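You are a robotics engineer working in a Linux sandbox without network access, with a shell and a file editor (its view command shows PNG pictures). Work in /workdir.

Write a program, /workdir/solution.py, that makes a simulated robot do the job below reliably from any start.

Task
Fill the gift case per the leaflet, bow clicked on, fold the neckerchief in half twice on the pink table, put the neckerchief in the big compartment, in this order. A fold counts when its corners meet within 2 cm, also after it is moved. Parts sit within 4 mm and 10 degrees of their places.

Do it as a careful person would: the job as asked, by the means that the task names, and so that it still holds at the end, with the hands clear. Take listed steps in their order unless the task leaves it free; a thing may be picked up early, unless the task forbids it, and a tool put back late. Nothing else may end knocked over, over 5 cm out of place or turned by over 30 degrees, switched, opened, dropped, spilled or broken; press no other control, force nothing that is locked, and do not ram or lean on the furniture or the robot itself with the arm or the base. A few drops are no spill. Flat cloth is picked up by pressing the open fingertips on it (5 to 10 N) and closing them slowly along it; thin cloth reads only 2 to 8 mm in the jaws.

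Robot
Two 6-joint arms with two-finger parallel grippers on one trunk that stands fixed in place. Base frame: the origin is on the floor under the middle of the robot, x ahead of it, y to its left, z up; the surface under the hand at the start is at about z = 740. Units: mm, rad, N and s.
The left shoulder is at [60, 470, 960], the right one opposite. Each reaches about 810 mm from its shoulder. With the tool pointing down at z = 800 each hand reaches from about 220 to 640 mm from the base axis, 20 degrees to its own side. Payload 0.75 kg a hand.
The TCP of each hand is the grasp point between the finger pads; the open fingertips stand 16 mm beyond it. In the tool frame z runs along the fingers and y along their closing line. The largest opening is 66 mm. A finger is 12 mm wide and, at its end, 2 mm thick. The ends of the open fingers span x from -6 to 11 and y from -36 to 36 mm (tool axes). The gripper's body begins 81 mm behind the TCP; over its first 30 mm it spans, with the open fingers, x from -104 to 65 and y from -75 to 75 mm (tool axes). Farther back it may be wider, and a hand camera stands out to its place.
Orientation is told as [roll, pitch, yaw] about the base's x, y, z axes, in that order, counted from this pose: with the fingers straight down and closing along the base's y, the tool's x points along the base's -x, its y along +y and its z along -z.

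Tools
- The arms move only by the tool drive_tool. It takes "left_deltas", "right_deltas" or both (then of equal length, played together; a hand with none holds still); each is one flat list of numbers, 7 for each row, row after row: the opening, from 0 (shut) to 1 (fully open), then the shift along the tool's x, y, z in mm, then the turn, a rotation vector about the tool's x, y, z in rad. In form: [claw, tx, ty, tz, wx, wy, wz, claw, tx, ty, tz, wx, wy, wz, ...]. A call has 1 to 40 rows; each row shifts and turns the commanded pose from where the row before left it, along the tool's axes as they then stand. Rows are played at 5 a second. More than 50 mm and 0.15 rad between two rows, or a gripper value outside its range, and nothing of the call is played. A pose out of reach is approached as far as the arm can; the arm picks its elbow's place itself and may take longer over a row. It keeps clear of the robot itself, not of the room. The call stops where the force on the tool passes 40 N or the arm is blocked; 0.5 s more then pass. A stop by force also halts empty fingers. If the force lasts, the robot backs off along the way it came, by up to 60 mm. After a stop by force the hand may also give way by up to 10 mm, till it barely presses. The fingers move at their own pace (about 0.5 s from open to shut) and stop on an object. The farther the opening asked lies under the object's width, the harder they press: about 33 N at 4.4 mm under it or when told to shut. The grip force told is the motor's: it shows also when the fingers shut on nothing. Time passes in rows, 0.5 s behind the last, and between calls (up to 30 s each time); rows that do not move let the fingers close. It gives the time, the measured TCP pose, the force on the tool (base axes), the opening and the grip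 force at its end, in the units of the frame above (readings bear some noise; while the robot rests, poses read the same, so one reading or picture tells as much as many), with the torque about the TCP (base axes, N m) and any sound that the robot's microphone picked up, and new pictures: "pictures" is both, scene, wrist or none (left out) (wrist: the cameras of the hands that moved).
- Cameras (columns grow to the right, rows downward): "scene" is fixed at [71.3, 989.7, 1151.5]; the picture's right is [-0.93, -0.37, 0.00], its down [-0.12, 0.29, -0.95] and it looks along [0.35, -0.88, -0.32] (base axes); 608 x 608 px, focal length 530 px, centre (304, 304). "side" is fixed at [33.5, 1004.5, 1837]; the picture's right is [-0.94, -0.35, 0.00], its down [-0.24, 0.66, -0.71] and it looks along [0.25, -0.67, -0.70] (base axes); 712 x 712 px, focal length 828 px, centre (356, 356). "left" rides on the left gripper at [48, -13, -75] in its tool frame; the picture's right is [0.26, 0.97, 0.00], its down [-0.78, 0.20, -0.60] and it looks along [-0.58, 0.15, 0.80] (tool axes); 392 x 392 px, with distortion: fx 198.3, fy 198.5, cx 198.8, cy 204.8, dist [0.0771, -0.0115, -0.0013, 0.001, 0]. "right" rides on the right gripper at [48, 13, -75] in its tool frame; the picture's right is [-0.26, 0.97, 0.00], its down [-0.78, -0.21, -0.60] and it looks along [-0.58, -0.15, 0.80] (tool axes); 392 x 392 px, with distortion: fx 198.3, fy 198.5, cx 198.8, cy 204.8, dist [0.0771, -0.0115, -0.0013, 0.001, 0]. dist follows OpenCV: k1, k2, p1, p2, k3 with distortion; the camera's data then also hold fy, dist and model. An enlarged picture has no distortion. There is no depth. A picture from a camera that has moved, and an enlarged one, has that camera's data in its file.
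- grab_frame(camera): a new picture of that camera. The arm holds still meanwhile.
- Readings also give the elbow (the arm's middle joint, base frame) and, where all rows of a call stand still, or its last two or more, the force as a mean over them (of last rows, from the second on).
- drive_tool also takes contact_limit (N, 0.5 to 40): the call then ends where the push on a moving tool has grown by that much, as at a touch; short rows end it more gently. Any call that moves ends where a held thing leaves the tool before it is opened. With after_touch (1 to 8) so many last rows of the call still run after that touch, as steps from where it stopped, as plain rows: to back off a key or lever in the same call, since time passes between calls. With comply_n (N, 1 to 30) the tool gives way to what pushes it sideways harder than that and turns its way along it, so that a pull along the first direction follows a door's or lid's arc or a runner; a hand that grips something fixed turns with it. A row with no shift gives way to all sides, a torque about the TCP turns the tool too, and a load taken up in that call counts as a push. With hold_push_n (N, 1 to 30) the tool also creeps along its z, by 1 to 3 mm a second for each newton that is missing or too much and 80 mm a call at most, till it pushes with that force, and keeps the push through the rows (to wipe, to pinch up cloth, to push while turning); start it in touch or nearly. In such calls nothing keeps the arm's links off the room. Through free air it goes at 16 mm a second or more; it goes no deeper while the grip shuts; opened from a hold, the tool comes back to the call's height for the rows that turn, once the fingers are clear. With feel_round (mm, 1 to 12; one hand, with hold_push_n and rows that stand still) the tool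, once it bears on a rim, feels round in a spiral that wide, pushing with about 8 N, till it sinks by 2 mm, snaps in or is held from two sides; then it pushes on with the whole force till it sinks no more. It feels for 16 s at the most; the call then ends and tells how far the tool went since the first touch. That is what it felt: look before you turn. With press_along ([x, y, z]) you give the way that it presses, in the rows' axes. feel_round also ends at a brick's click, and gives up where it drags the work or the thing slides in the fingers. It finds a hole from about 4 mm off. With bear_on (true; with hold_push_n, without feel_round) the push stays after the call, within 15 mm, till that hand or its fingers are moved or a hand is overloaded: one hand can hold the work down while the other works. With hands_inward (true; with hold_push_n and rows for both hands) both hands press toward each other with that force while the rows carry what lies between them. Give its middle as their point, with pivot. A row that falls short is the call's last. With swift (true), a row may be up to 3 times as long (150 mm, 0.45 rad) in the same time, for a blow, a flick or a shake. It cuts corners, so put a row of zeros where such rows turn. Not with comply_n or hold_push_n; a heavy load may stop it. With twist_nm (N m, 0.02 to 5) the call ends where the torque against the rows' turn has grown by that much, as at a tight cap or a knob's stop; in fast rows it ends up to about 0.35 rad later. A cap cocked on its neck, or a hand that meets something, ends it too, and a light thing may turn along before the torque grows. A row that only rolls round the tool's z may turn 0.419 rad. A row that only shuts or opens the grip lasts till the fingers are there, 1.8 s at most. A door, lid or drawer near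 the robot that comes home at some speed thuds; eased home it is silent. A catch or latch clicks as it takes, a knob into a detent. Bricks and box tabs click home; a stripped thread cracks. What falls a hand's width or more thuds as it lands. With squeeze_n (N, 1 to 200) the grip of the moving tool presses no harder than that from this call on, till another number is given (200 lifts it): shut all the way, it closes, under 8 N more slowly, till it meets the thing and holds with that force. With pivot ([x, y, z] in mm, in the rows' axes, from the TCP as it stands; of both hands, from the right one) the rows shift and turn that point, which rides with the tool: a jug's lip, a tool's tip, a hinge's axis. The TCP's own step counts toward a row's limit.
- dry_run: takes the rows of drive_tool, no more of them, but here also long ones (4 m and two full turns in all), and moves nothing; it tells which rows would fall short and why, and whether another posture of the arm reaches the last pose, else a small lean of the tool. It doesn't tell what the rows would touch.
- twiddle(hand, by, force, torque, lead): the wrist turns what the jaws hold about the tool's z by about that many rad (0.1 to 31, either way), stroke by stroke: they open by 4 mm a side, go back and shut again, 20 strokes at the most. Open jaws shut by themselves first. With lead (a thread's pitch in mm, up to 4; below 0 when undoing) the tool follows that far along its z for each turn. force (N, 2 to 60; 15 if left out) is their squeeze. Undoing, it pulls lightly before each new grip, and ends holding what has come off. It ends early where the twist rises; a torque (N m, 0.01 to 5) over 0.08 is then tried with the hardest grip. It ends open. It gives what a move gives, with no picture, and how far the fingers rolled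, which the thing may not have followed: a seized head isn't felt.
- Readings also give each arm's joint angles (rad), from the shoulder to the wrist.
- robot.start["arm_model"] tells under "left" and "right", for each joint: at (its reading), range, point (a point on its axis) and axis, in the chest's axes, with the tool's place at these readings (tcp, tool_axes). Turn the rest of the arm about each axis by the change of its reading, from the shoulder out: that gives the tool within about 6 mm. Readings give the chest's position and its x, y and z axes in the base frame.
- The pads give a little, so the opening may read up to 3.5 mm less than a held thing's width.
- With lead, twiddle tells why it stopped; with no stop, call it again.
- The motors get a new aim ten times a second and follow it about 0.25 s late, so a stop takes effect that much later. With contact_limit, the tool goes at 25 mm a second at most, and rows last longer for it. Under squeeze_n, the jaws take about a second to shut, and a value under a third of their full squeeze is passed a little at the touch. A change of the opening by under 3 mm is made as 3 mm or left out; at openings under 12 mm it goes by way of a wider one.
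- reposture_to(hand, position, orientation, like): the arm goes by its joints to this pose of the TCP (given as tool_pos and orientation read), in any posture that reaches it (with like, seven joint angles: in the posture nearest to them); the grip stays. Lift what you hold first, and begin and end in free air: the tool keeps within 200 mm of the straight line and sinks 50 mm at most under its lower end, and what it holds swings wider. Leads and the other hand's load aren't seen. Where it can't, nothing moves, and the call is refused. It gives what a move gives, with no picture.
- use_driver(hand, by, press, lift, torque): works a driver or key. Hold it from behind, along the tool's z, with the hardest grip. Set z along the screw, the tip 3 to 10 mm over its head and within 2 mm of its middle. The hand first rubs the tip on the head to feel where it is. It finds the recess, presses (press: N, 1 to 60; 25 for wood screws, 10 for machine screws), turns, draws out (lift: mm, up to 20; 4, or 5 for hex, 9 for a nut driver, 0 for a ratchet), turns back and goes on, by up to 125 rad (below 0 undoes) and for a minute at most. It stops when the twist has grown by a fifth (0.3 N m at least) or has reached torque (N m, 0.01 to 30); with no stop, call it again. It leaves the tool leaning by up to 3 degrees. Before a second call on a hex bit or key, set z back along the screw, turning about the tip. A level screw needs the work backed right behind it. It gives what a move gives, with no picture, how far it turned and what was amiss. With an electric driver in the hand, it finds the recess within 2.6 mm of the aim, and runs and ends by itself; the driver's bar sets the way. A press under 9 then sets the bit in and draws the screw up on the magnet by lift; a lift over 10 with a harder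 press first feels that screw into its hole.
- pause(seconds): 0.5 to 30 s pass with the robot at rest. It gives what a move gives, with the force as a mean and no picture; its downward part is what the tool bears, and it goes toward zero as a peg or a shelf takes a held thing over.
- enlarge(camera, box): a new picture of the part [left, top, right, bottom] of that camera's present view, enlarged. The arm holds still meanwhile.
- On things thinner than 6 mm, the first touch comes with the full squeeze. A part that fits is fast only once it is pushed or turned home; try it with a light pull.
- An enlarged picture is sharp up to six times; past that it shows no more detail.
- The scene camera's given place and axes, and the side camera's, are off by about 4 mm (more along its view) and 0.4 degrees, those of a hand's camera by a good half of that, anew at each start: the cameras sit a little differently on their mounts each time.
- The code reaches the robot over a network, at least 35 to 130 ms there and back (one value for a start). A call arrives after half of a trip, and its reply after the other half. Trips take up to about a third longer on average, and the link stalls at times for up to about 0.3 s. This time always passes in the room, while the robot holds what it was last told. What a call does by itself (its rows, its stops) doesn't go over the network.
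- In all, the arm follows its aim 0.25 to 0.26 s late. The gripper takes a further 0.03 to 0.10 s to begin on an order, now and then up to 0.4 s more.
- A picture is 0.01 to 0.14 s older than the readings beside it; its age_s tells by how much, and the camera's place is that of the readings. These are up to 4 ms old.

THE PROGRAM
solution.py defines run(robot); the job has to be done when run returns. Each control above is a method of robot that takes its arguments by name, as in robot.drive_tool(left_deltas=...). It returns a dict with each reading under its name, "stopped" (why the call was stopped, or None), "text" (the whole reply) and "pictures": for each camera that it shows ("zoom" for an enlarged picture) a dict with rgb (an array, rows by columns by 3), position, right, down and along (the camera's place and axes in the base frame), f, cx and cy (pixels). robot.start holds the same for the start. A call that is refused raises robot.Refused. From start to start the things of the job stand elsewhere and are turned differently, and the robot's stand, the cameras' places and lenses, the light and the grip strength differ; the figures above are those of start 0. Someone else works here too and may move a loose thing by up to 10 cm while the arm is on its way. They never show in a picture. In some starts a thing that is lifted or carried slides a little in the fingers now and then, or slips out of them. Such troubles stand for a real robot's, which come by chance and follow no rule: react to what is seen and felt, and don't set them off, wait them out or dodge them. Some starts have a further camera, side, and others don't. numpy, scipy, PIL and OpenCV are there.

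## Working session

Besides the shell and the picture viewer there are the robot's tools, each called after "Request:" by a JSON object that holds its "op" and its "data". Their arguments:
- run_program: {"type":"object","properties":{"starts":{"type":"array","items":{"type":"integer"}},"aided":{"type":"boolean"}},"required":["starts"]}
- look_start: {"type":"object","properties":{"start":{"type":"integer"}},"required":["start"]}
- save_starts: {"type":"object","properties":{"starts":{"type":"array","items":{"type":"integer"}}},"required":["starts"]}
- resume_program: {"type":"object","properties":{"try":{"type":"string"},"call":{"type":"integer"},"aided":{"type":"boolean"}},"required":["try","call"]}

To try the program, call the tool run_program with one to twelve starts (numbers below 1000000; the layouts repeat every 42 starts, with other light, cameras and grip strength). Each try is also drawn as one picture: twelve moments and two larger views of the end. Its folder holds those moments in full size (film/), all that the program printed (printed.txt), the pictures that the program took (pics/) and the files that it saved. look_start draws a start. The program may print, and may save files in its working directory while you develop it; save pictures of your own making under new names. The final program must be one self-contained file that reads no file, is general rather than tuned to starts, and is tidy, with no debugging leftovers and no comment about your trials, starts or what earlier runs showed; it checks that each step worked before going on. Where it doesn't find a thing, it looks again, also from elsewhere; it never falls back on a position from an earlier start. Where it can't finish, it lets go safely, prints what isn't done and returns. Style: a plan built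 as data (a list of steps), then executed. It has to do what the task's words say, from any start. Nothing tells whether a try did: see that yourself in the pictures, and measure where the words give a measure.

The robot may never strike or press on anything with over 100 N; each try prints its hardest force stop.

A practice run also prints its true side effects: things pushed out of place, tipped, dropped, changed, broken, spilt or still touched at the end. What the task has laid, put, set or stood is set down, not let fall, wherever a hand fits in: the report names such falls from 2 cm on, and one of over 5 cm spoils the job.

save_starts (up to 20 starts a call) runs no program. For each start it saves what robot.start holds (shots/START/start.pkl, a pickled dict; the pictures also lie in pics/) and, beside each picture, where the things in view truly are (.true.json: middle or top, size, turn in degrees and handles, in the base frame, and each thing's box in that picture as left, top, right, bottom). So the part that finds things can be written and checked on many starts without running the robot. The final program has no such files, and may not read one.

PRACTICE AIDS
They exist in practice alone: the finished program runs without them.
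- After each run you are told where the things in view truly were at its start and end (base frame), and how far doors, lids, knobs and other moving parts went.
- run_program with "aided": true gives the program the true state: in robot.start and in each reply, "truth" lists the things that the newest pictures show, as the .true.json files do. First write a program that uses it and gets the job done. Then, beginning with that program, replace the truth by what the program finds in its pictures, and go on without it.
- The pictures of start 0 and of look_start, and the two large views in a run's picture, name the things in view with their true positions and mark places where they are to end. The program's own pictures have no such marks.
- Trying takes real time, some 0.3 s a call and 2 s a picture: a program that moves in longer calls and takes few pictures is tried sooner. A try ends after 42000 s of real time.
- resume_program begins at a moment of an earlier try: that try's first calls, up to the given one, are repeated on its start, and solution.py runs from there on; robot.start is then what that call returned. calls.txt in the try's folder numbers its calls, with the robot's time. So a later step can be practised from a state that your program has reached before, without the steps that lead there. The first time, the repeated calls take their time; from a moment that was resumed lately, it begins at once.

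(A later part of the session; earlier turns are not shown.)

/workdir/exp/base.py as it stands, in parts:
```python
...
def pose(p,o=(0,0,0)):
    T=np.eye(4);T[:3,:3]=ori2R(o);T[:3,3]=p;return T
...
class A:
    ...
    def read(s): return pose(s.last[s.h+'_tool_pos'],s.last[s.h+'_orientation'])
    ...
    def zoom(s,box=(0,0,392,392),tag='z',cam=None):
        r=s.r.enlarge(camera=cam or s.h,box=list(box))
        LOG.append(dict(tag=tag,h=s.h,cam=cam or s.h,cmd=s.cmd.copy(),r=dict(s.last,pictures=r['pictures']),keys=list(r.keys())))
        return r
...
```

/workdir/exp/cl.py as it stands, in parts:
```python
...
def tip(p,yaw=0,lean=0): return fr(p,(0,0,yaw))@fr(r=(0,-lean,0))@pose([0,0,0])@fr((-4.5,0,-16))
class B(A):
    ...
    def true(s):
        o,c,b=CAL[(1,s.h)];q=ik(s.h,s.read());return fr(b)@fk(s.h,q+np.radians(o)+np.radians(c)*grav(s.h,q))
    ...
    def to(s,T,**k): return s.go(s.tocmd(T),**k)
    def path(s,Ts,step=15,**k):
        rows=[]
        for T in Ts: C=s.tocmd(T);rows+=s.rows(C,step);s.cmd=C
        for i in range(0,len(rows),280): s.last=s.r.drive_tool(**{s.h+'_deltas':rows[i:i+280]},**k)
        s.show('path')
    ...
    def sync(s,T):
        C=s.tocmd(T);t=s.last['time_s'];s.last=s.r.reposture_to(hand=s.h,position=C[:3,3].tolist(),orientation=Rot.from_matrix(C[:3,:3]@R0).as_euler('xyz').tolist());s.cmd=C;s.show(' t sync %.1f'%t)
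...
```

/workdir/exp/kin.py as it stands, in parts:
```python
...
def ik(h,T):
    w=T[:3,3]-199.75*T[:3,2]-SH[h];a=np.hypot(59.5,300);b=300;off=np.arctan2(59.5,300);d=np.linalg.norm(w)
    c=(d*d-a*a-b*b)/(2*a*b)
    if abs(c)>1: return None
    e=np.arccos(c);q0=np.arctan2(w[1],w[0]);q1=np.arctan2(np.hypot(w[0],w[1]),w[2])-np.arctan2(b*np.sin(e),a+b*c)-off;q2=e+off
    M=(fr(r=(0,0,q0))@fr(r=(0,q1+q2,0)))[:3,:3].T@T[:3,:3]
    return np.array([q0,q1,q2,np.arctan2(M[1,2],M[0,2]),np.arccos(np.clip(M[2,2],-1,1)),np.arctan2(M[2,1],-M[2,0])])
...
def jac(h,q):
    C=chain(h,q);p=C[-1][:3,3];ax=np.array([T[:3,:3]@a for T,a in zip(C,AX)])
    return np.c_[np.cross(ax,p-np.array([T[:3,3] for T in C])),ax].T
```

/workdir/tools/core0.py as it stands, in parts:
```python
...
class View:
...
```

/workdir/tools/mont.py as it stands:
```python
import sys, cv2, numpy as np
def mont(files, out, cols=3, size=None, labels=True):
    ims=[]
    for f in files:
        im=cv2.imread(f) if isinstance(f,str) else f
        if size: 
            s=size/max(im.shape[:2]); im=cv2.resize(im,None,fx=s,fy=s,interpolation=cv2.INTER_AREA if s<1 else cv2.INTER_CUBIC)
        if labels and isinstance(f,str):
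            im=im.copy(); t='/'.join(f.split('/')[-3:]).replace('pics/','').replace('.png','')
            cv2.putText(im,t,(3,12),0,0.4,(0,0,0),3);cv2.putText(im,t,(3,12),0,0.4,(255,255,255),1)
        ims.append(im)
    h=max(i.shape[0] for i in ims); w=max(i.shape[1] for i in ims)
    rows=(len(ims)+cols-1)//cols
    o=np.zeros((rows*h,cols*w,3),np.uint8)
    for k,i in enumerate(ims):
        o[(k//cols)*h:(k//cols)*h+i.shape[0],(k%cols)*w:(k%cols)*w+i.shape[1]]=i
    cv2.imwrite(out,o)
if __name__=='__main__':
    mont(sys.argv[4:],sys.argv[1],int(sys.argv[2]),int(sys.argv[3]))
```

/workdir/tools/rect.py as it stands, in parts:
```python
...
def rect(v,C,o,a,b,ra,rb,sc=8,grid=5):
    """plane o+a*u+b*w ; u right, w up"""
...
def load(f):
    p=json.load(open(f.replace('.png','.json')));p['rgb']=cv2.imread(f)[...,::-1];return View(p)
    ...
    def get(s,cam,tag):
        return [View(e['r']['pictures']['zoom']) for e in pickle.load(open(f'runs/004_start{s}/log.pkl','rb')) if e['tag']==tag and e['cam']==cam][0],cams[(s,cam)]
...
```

```bash
cd /workdir && cat > tmp/f.py <<'E'
import sys;sys.path.insert(0,'exp')
exec(open('exp/base.py').read()+open('exp/kin.py').read()+open('exp/cl.py').read())
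f=lambda a,w=4:''.join(f'{x:{w}.0f}' for x in a)
L=pickle.load(open(f'runs/006_start1/log.pkl','rb'));h='left';pq=pc=0
for i,e in enumerate(L[:72]):
    r=e['r'];q=ik(h,pose(r[h+'_tool_pos'],r[h+'_orientation']));c=ik(h,e['cmd']);tau=-jac(h,q).T@np.r_[np.array(r[h+'_ft_force'])/1e3,r[h+'_torque']]
    if i>1: print(f((c-pc)*1e3),'|',f((q-pq)*1e3,3),'|',f((c-q)*1e3),'|',f(tau*[10,10,10,100,100,100]))
    pq,pc=q,c
E
python3 tmp/f.py
```

```text
-327 546   2  -1-5621241 | -326547 -6  1-5451237 |    1   6  -4  -2 -11   4 |   -1   3  -6  -3 -64   1
   2   2   2   2   2   2 |   1  2 -2 -1 -7  4 |    2   6  -0   0  -2   2 |    1   3  -3   5 -47  -1
   2   2   2   2   2   2 |   0  5 -1  6  5 -1 |    4   3   3  -4  -6   5 |    3  -3 -11  14 -68   1
   2   2   2   2   2   2 |   3 -0  2  0 -1  2 |    3   5   3  -2  -3   5 |    3   7   1  11 -22   0
   2   2   2   2   2   2 |   0  1  2  5 -3  1 |    5   6   4  -5   2   6 |   -2   4   3  -6  12   0
   2   2   2   2   2   2 |   2  4 -0  1  6  2 |    5   4   6  -4  -2   6 |   -3   3  -2  -8 -23   1
   2   2   2   2   2   2 |   5  0  5 -2  2  3 |    2   6   3  -0  -2   5 |    1   2   6   8  33  -0
   2   2   2   2   2   2 |  -0 -0  4  8 -1  0 |    4   8   1  -7   1   7 |    4  -0  -6  20 -41  -0
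   2   2   2   2   2   2 |   4  5  1 -1  6  3 |    2   5   2  -3  -4   6 |   -3  -1  -7 -10 -49   0
   2   2   2   2   2   2 |   1 -0 10  1 -5  5 |    3   7  -6  -2   4   3 |   -3   6   4 -12   6  -1
   2   2   2   2   2   2 |   0  1 -1  7  6  5 |    5   8  -3  -7   0   1 |   -1   1  -4   1 -25   0
   2   2   2   2   2   2 |   2  1  1  0 -2 -0 |    5   9  -1  -5   4   3 |    0   9   8   5  14   4
   2   2   2   2   2   2 |   5  5 -1  0  5  2 |    3   6   2  -3   0   3 |    4   0  -4  20 -27   3
   2   2   2   2   2   2 |   4  6  0 -0  6  4 |    0   2   3  -1  -4   1 |    2  -3 -10  16 -52   3
   2   2   2   2   2   2 |   1 -0  2  0 -2  1 |    1   4   4   1  -0   2 |   -7   5   4 -29   4  -0
  -2  -2  -2  -2  -2  -2 |   1  0  1  0 -1  1 |   -1   2   1  -1  -1  -0 |    0  -5  -9  -1 -40   0
  -2  -2  -2  -2  -2  -2 |   0  1 -2  0  1  0 |   -3  -1   1  -3  -4  -3 |   -2   0  -2  -8 -20  -0
  -2  -2  -2  -2  -2  -2 |  -4 -0 -5 -0  0 -4 |   -1  -3   4  -5  -6  -1 |    1  -5  -9   4 -42  -4
  -2  -2  -2  -2  -2  -2 |  -3 -1  1  0 -1 -3 |   -0  -4   1  -7  -7   0 |    0  -2  -9   3 -55  -2
  -2  -2  -2  -2  -2  -2 |   0  1 -2 -3 -0  1 |   -3  -7   0  -6  -9  -3 |   -3  -6 -12 -11 -59   2
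  -2  -2  -2  -2  -2  -2 |  -5  0 -3  1  2 -6 |    1  -9   1 -10 -13   1 |   -1  -7  -6  -2 -19  -1
  -2  -2  -2  -2  -2  -2 |   1 -1  0 -2 -9  1 |   -2 -10  -1  -9  -6  -2 |    2  -9  -8   3 -30  -3
  -2  -2  -2  -2  -2  -2 |  -3  1-13 -2  3 -1 |   -1 -12  10  -9 -11  -3 |   -2  -1   3  -4  23   3
  -2  -2  -2  -2  -2  -2 |  -3  2 -2 -9 -1 -3 |    1 -16  10  -3 -12  -2 |   -0   5   9  -1  45   1
  -2  -2  -2  -2  -2  -2 |  -2  0 -3  2  2 -1 |    1 -18  11  -6 -16  -3 |   -1  -5  -3  -1   3   3
  -2  -2  -2  -2  -2  -2 |  -1 -1  2 -1 -6 -6 |   -0 -19   6  -8 -12   1 |   -6  -2   6 -27  43  -1
  -2  -2  -2  -2  -2  -2 |  -1  1 -3 -1  1 -1 |   -1 -22   7  -9 -15   0 |   -3 -10  -8 -11 -17  -1
  -2  -2  -2  -2  -2  -2 |  -1 -0 -3 -2-10  0 |   -2 -23   8  -9  -8  -2 |    1  -2   7  -1  62  -2
  -2  -2  -2  -2  -2  -2 |  -1  0 -3 -3  2  1 |   -4 -26   9  -8 -12  -5 |    4 -10  -5   9  17  -1
  -2  -2  -2  -2  -2  -2 |  -3 -0 -6 -3  3  1 |   -3 -28  13  -7 -17  -7 |   -1  -5   1  -4  27  -2
  -2  -2  -2  -2  -2  -2 |  -1 -5 -1 -1 -8 -9 |   -4 -24  12  -8 -11   0 |   -1  -1  10  -4  70  -1
  -2  -2  -2  -2  -2  -2 |  -3 -1  1 -2 -1 -1 |   -3 -26   9  -8 -12  -1 |    2  -7   2   3  35  -3
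  -2  -2  -2  -2  -2  -2 |  -0  1 -2 -7  1  0 |   -5 -29   9  -4 -15  -4 |   -0  -4  -1  -5   6  -3
  -2  -2  -2  -2  -2  -2 |  -3 -4  0  2 -5 -1 |   -4 -26   6  -7 -11  -4 |   -3 -11  -3 -18  20  -6
  -2  -2  -2  -2  -2  -2 |  -3 -5 -3 -1 -3 -1 |   -3 -24   8  -8 -10  -5 |   -1  -2   6  -8  49   1
  -2  -2  -2  -2  -2  -2 |  -3 -1  1  1 -3 -3 |   -2 -25   5 -11 -10  -5 |   -2  -8  -4 -13   4  -1
  -2  -2  -2  -2  -2  -2 |   0 -3 -0 -7 -0 -1 |   -4 -24   3  -6 -12  -5 |    0  -5   5  -6  51  -2
   2   2   2   2   2   2 |   0 -2  0  0 -5 -0 |   -2 -20   5  -4  -4  -3 |   -2  -2   9  -7  74  -2
   2   2   2   2   2   2 |  -2  1  1  2  2 -3 |    1 -19   6  -5  -4   2 |   -2   2  15  -3 104  -2
   2   2   2   2   2   2 |   1 -2  3  1  5 -2 |    3 -15   5  -4  -7   5 |   -5  -9   0 -18  47  -0
   2   2   2   2   2   2 |   1 -0  1 -0 -1  1 |    4 -13   7  -2  -4   6 |   -0   3  13   1  78   3
   2   2   2   2   2   2 |   4  0  3 -0 -0  3 |    2 -11   5   0  -2   5 |   -0   4   9   5  51   2
   2   2   2   2   2   2 |   1  1 -2  7  5  5 |    3 -10   9  -5  -6   2 |   -5  -4  -6 -17 -26   1
   2   2   2   2   2   2 |   0 -1  4 -1 -3  3 |    5  -7   6  -2  -1   2 |    2   3   7  15  33   4
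   2   2   2   2   2   2 |   3  0  2  0  2  1 |    4  -5   6  -0  -1   3 |    1   4   7   9  44   6
   2   2   2   2   2   2 |   4 -0  6  7  1  4 |    2  -3   3  -5  -0   1 |    1   3   3   7  11   2
   2   2   2   2   2   2 |   0  0 -0 -0  4  1 |    4  -1   5  -3  -2   1 |    4  -2  -5  22 -23   2
   2   2   2   2   2   2 |   3  1  1  1  1  0 |    3   0   6  -2  -0   3 |   -2   7  10  -4  50   0
   2   2   2   2   2   2 |   2 -1  2  5  2  1 |    3   3   7  -5  -0   4 |   -0   8   6   2  17   4
   2   2   2   2   2   2 |   3 -0  1 -0 10  3 |    2   5   8  -2  -9   3 |    2   6   3  12   5   2
   2   2   2   2   2   2 |   5  0  1  0 -1  5 |   -1   7   9  -1  -6  -0 |    1   3  -1   5 -27   1
   2   2   2   2   2   2 |  -1  2  1  7  3 -2 |    2   6  10  -6  -7   4 |    1  -0  -2   2  -7   0
   2   2   2   2   2   2 |   3  0  4  0  1  0 |    1   8   8  -4  -6   5 |    0   7   5   3   3   6
   0   0   0   0   0   0 |   0  0  0  0 -0 -0 |    1   8   8  -4  -6   5 |   -0   6   2  -7 -14   1
   0   0   0   0   0   0 |   0  0  0  0  0  0 |    1   8   8  -4  -6   5 |   -2   6   4  -6   1   3
  -8  -8  -8  -8  -8  -8 |  -3  1 -1 -3 -4 -0 |   -3  -1   1  -9 -10  -3 |    2   3   3   4   7  -3
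  -8  -8  -8  -8  -8  -8 |  -8 -1  0 -9-10 -1 |   -3  -8  -8  -7  -8 -10 |   -3  -3  -5 -13 -34  -2
  -8  -8  -8  -8  -8  -8 |  -9  1-15 -5 -6-14 |   -2 -17  -0 -10 -10  -4 |    2  -5  -5   4 -19  -2
  -8  -8  -8  -8  -8  -8 |  -9 -1-11 -6 -6-14 |   -1 -25   2 -12 -12   2 |    3  -6   1   7  31  -0
  -8  -8  -8  -8  -8  -8 |  -7 -8 -8-13 -6 -1 |   -1 -25   3  -7 -14  -5 |   -1 -12  -7  -4 -12  -1
  -8  -8  -8  -8  -8  -8 | -10 -5-10 -3 -5-16 |    0 -27   5 -12 -16   3 |   -2  -7  -3 -12   3  -2
   8   8   8   8   8   8 |   6  0  5 -1 -4  5 |    3 -20   8  -3  -4   6 |    1   3  15  12  98   4
   8   8   8   8   8   8 |   7 -1  6 12  6 12 |    4 -11  10  -7  -2   1 |   -2  -0   9 -10  78  -1
   8   8   8   8   8   8 |   9  0 12  5  8  3 |    2  -3   6  -4  -2   6 |    2   2   5  10  45   2
   8   8   8   8   8   8 |  10 -0  7  4  8 16 |    1   5   7  -0  -2  -2 |   -1   9   9   4  32   1
   8   8   8   8   8   8 |   6 10  4 12  6  0 |    3   4  11  -5   1   6 |    3   5   4  16  17   3
   8   8   8   8   8   8 |  14  8  9  5  8 10 |   -3   3   9  -2   1   4 |   -3   6   4  -5   8   3
   0 -77 -77  -1 154   3 |  -1-53-63  0153  1 |   -2 -21  -5  -3   2   5 |    1  -9  -5   5  11  -1
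 256 317-289 -76-775-477 | 253297-298-83-759-464 |    0  -1   3   5 -14  -8 |   -6   1  -9  -6 -72   4
   2   2   2   2   2   2 |  -0  5-10  1  5 -1 |    3  -4  15   6 -17  -5 |    2  -5 -14   3 -85   1
```

```bash
cd /workdir && cat exp/base.py exp/kin.py exp/cl.py > solution.py; cat >> solution.py <<'E'
def zm(R,cam,p,r,tag):
    c=R.r.start['pictures'][cam];W=c['rgb'].shape[0];d=np.array(p,float)-c['position'];z=d@c['along']
    u=np.array([c['cx']+c['f']*d@c['right']/z,c['cy']+c['f']*d@c['down']/z]);h=r*c['f']/z;u=np.clip(u,h,W-h)
    R.zoom([int(u[0]-h),int(u[1]-h),int(u[0]-h)+int(2*h),int(u[1]-h)+int(2*h)],tag,cam)
def main(robot):
    L=B(robot,'left');R=B(robot,'right')
    L.to(tip([270,380,870],0,0.0));L.zoom(tag='items')
    L.to(tip([285,400,850],-1.57,0));L.zoom(tag='card1')
    L.to(tip([285,340,830],1.57,0));L.zoom(tag='card2')
    L.to(tip([400,300,900]))
    for yaw in(0,1.57):
        R.to(tip([400,-400,800],yaw));zm(R,'scene',[400,-400,920],170,'hand');zm(R,'side',[400,-400,920],170,'hand')
    R.g=0;R.to(tip([450,-520,800]));zm(R,'scene',[345,400,785],90,'bottles')
    R.to(tip([450,-520,750]))
    for z in (744,740,736,732,728,724,720,716): R.to(tip([450,-520,z]),step=2,still=3,tag='press')
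    R.to(tip([450,-520,850]));R.sync(tip([450,-520,860]))
    L.g=0;L.to(tip([400,100,850]));L.to(tip([400,125,764]),step=10)
    for y in(130,135,140,145,150,155): L.to(tip([400,y,764]),step=2,still=3,tag='case')
    L.to(tip([400,120,764]));L.to(tip([400,120,880]));L.sync(tip([400,120,870]));L.to(tip([540,202,850]));L.to(tip([540,202,747]),step=10)
    for x in(535,530,525,520,515): L.to(tip([x,202,747]),step=2,still=3,tag='rack')
    L.to(tip([545,202,750]));L.to(tip([545,202,850]))
E
```

```text
(no output)
```

Request:
{"op": "run_program", "data": {"starts": [1], "aided": true}}

```text
start 1: the program ran to its end; ended at 74 s after 46 calls; force stops 1, the hardest at 41 N; side effects: none; picture: runs/014_start1/film.png
truly, at the start (base frame, mm): long divider middle [415.0, 202.0, 765.0], turned 0.0 degrees; short divider middle [285.0, 333.0, 765.0], turned -90.0 degrees; short divider middle [285.0, 297.0, 765.0], turned -90.0 degrees; short divider middle [285.0, 261.0, 765.0], turned -90.0 degrees; greeting card middle [285.0, 369.0, 767.0], turned 0.0 degrees; soap box middle [642.0, 387.0, 779.0], turned -51.0 degrees; rose water bottle middle [327.0, 462.0, 785.0], turned -22.0 degrees; amber oil bottle middle [364.0, 338.0, 785.0], turned 147.0 degrees; incense box middle [543.0, 365.0, 779.0], turned -153.0 degrees; red bow middle [650.0, 154.0, 752.0], turned 178.0 degrees; neckerchief middle [415.0, -256.0, 740.0], its own corners [[257.0, -75.0, 740.0], [234.0, -414.0, 740.0], [573.0, -437.0, 740.0], [596.0, -98.0, 740.0]], 100% lying open; pink table top [580.0, -70.0, 740.0], turned -90.0 degrees; big compartment top [447.0, 45.0, 746.0], turned -90.0 degrees; gift case middle [415.0, 45.0, 765.0], turned -90.0 degrees
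truly, at the end (base frame, mm): long divider middle [415.0, 202.0, 765.0], turned 0.0 degrees; short divider middle [285.0, 333.0, 765.0], turned -90.0 degrees; short divider middle [285.0, 297.0, 765.0], turned -90.0 degrees; short divider middle [285.0, 261.0, 765.0], turned -90.0 degrees; greeting card middle [285.0, 369.0, 767.0], turned 0.0 degrees; soap box middle [642.0, 387.0, 779.0], turned -51.0 degrees; rose water bottle middle [327.0, 462.0, 785.0], turned -22.0 degrees; amber oil bottle middle [364.0, 338.0, 785.0], turned 147.0 degrees; incense box middle [543.0, 365.0, 779.0], turned -153.0 degrees; red bow middle [650.0, 154.0, 752.0], turned 178.0 degrees; neckerchief middle [415.0, -256.0, 740.0], its own corners [[257.0, -75.0, 740.0], [234.0, -414.0, 740.0], [573.0, -437.0, 740.0], [596.0, -98.0, 740.0]], 100% lying open; pink table top [580.0, -70.0, 740.0], turned -90.0 degrees; big compartment top [446.0, 53.0, 746.0], turned -90.0 degrees; gift case middle [414.0, 53.0, 765.0], turned -90.0 degrees; gift case leaflet middle [800.0, -11.0, 873.0], turned -89.0 degrees
```

```bash
cd /workdir && d=$(ls -dt runs/* | head -1); grep '^press\|^case\|^rack' $d/out.txt; python3 tools/mont.py tmp/b.png 4 400 $d/pics/*zoom.png
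```

```text
press t 27.7 cmd [ 453.6 -518.8  761. ] err [ 0.9  5.4 -0.3] [ 0.99 -0.07  0.35] F [-0.9, -0.7, 1.3] [0.02, 0.08, 0.01] op 0.0 None
press t 29.3 cmd [ 453.6 -518.7  757.1] err [ 0.6  5.3 -0.7] [ 0.98 -0.07  0.35] F [0.1, 0.2, 2.2] [0.01, 0.08, 0.0] op 0.0 None
press t 30.8 cmd [ 453.7 -518.7  753.1] err [0.7 5.2 2.8] [ 0.98 -0.18  0.34] F [-4.4, 0.0, 11.4] [0.05, 0.29, 0.0] op 0.0 None
press t 32.3 cmd [ 453.7 -518.7  749.1] err [0.9 5.2 6.5] [ 0.86 -0.18  0.34] F [-10.0, 0.7, 23.2] [0.02, 0.41, -0.01] op 0.0 None
press t 33.9 cmd [ 453.8 -518.7  745.1] err [ 0.9  5.1 10.3] [ 0.85 -0.18  0.33] F [-12.9, 0.7, 29.0] [0.02, 0.52, -0.02] op 0.0 None
press t 35.0 cmd [ 453.8 -518.7  741.1] err [ 0.7  6.7 15. ] [ 0.84 -0.07  0.44] F [-1.0, 0.6, 3.5] [0.06, 0.1, -0.01] op 0.0 stopped in row 3 (right hand): the force on the tool passed its limit at 41 N (the readings are from after the stop); the commanded pose is now the measured one
press t 36.6 cmd [ 453.9 -518.6  737.1] err [ 0.9  6.5 18.9] [ 0.84 -0.18  0.44] F [-4.3, 1.4, 5.2] [0.03, 0.23, -0.04] op 0.0 None
press t 38.1 cmd [ 454.  -518.6  733.1] err [ 1.   6.3 22.7] [ 0.78 -0.3   0.43] F [-9.4, 0.6, 18.3] [-0.01, 0.35, -0.06] op 0.0 None
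case t 46.5 cmd [404.7 126.9 779. ] err [ 0.2 -3.6  3.9] [-0.2  -0.53  0.3 ] F [0.0, 0.0, 0.3] [-0.07, -0.07, -0.02] op 0.0 None
case t 48.2 cmd [404.6 132.  779. ] err [-2.7 -1.9 -1.8] [ 0.45 -0.03  0.37] F [2.0, -2.2, -1.5] [0.08, 0.06, 0.01] op 0.0 None
case t 50.0 cmd [404.6 137.  779. ] err [-3.5 -2.5 -4.5] [0.52 0.27 0.23] F [2.6, -3.3, -1.8] [0.1, 0.11, 0.01] op 0.0 None
case t 51.7 cmd [404.6 142.  779. ] err [-4.4 -5.  -3. ] [ 0.35  0.18 -0.02] F [2.2, -3.2, -0.6] [0.08, 0.05, 0.01] op 0.0 None
case t 53.5 cmd [404.6 147.  779. ] err [-5.1 -6.5 -1.8] [ 0.22  0.04 -0.22] F [2.1, -4.4, -0.1] [0.02, 0.08, 0.01] op 0.0 None
case t 55.2 cmd [404.6 152.  779. ] err [-6.4 -8.3 -1.3] [ 0.04 -0.17 -0.31] F [3.8, -5.5, 0.6] [0.05, 0.12, 0.02] op 0.0 None
rack t 64.5 cmd [539.5 198.4 761.7] err [ 2.6  2.3 -6.5] [-0.    0.07  0.02] F [8.7, -4.4, 4.2] [0.0, 0.01, -0.01] op 0.0 None
rack t 66.2 cmd [534.5 198.4 761.8] err [ 4.2  3.7 -6.9] [0.04 0.18 0.27] F [9.0, -3.5, 3.9] [0.01, -0.01, 0.01] op 0.0 None
rack t 68.0 cmd [529.5 198.4 761.8] err [ 8.   4.1 -6.3] [-0.35 -0.6   0.44] F [19.9, -9.2, -1.2] [0.03, 0.11, 0.02] op 0.0 None
rack t 69.7 cmd [524.5 198.5 761.8] err [12.8  3.8 -6. ] [-0.75 -1.51  0.49] F [25.8, -12.8, -6.5] [0.0, 0.11, -0.01] op 0.0 None
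rack t 71.4 cmd [519.4 198.5 761.8] err [17.6  3.4 -5.5] [-1.27 -2.46  0.58] F [33.7, -16.1, -8.2] [-0.05, 0.05, -0.02] op 0.0 None
```

View /workdir/tmp/b.png

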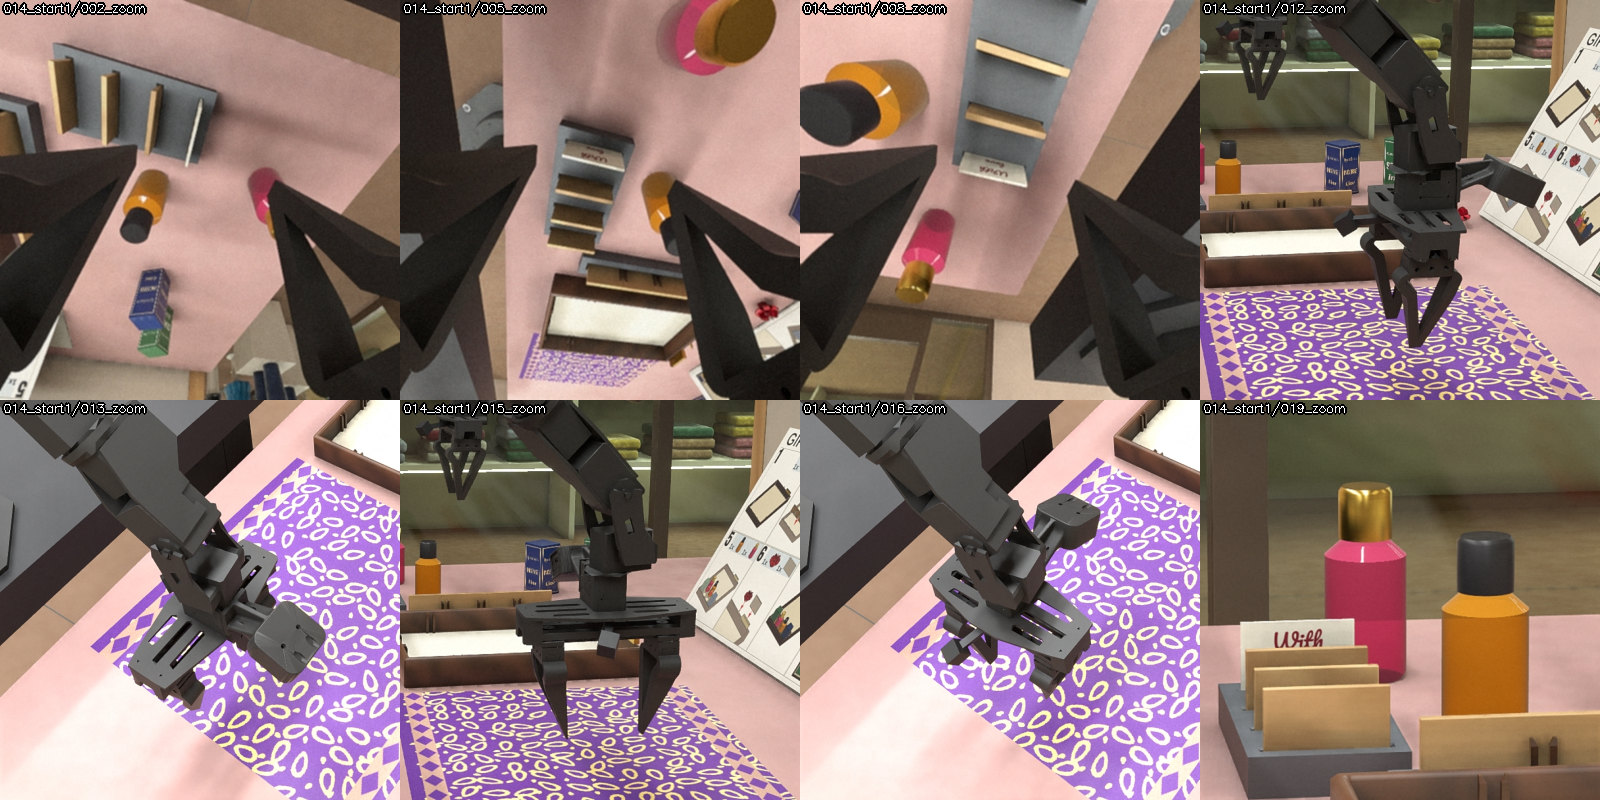

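```bash
cd /workdir && cat > tmp/c.py <<'E'
import sys;sys.path.insert(0,'tools')
from rect import *
D,cams=pickle.load(open('tmp/geo.pkl','rb'))
L=pickle.load(open('runs/014_start1/log.pkl','rb'))
g=lambda tag,cam:[View(e['r']['pictures']['zoom']) for e in L if e['tag']==tag and e.get('cam')==cam]
C=cams[(1,'scene')]
def facing(p): d=np.array(p)-C[:3,3];d[2]=0;d/=np.linalg.norm(d);return (d[1],-d[0],0)
a=rect(g('bottles','scene')[0],C,(327,462,740),facing((327,462,740)),(0,0,1),(-25,25),(0,100),7)
b=rect(g('hand','scene')[0],C,(404.5,-400,816),(1,0,0),(0,0,1),(-120,160),(-30,250),2.5,20)
c=rect(g('hand','scene')[1],C,(400,-396,816),(1,0,0),(0,0,1),(-110,110),(-30,250),2.5,20)
cv2.imwrite('tmp/a.png',np.hstack([a[:700],b[:700],c[:700]]))
ims=[]
for s in (1,5,6,17):
    t=[t for t in json.load(open(f'shots/{s}/pics/000_scene.true.json'))['things']+json.load(open(f'shots/{s}/pics/000_side.true.json'))['things'] if 'leaflet' in t['name']][:1];print(s,t)
    ims+=[f'shots/{s}/pics/000_scene.png',f'shots/{s}/pics/000_side.png']
mont(ims[2:],'tmp/b.png',3,480)
E
python3 tmp/c.py
```

```text
1 []
5 []
6 []
17 [{'name': 'gift case leaflet', 'centre': [695.0, -72.0, 873.0], 'size': [420.0, 193.0, 265.0], 'yaw': -89.0, 'tilt': 0, 'foot_top_z': [740.0, 1005.0], 'box': [101, 129, 325, 361]}]
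```

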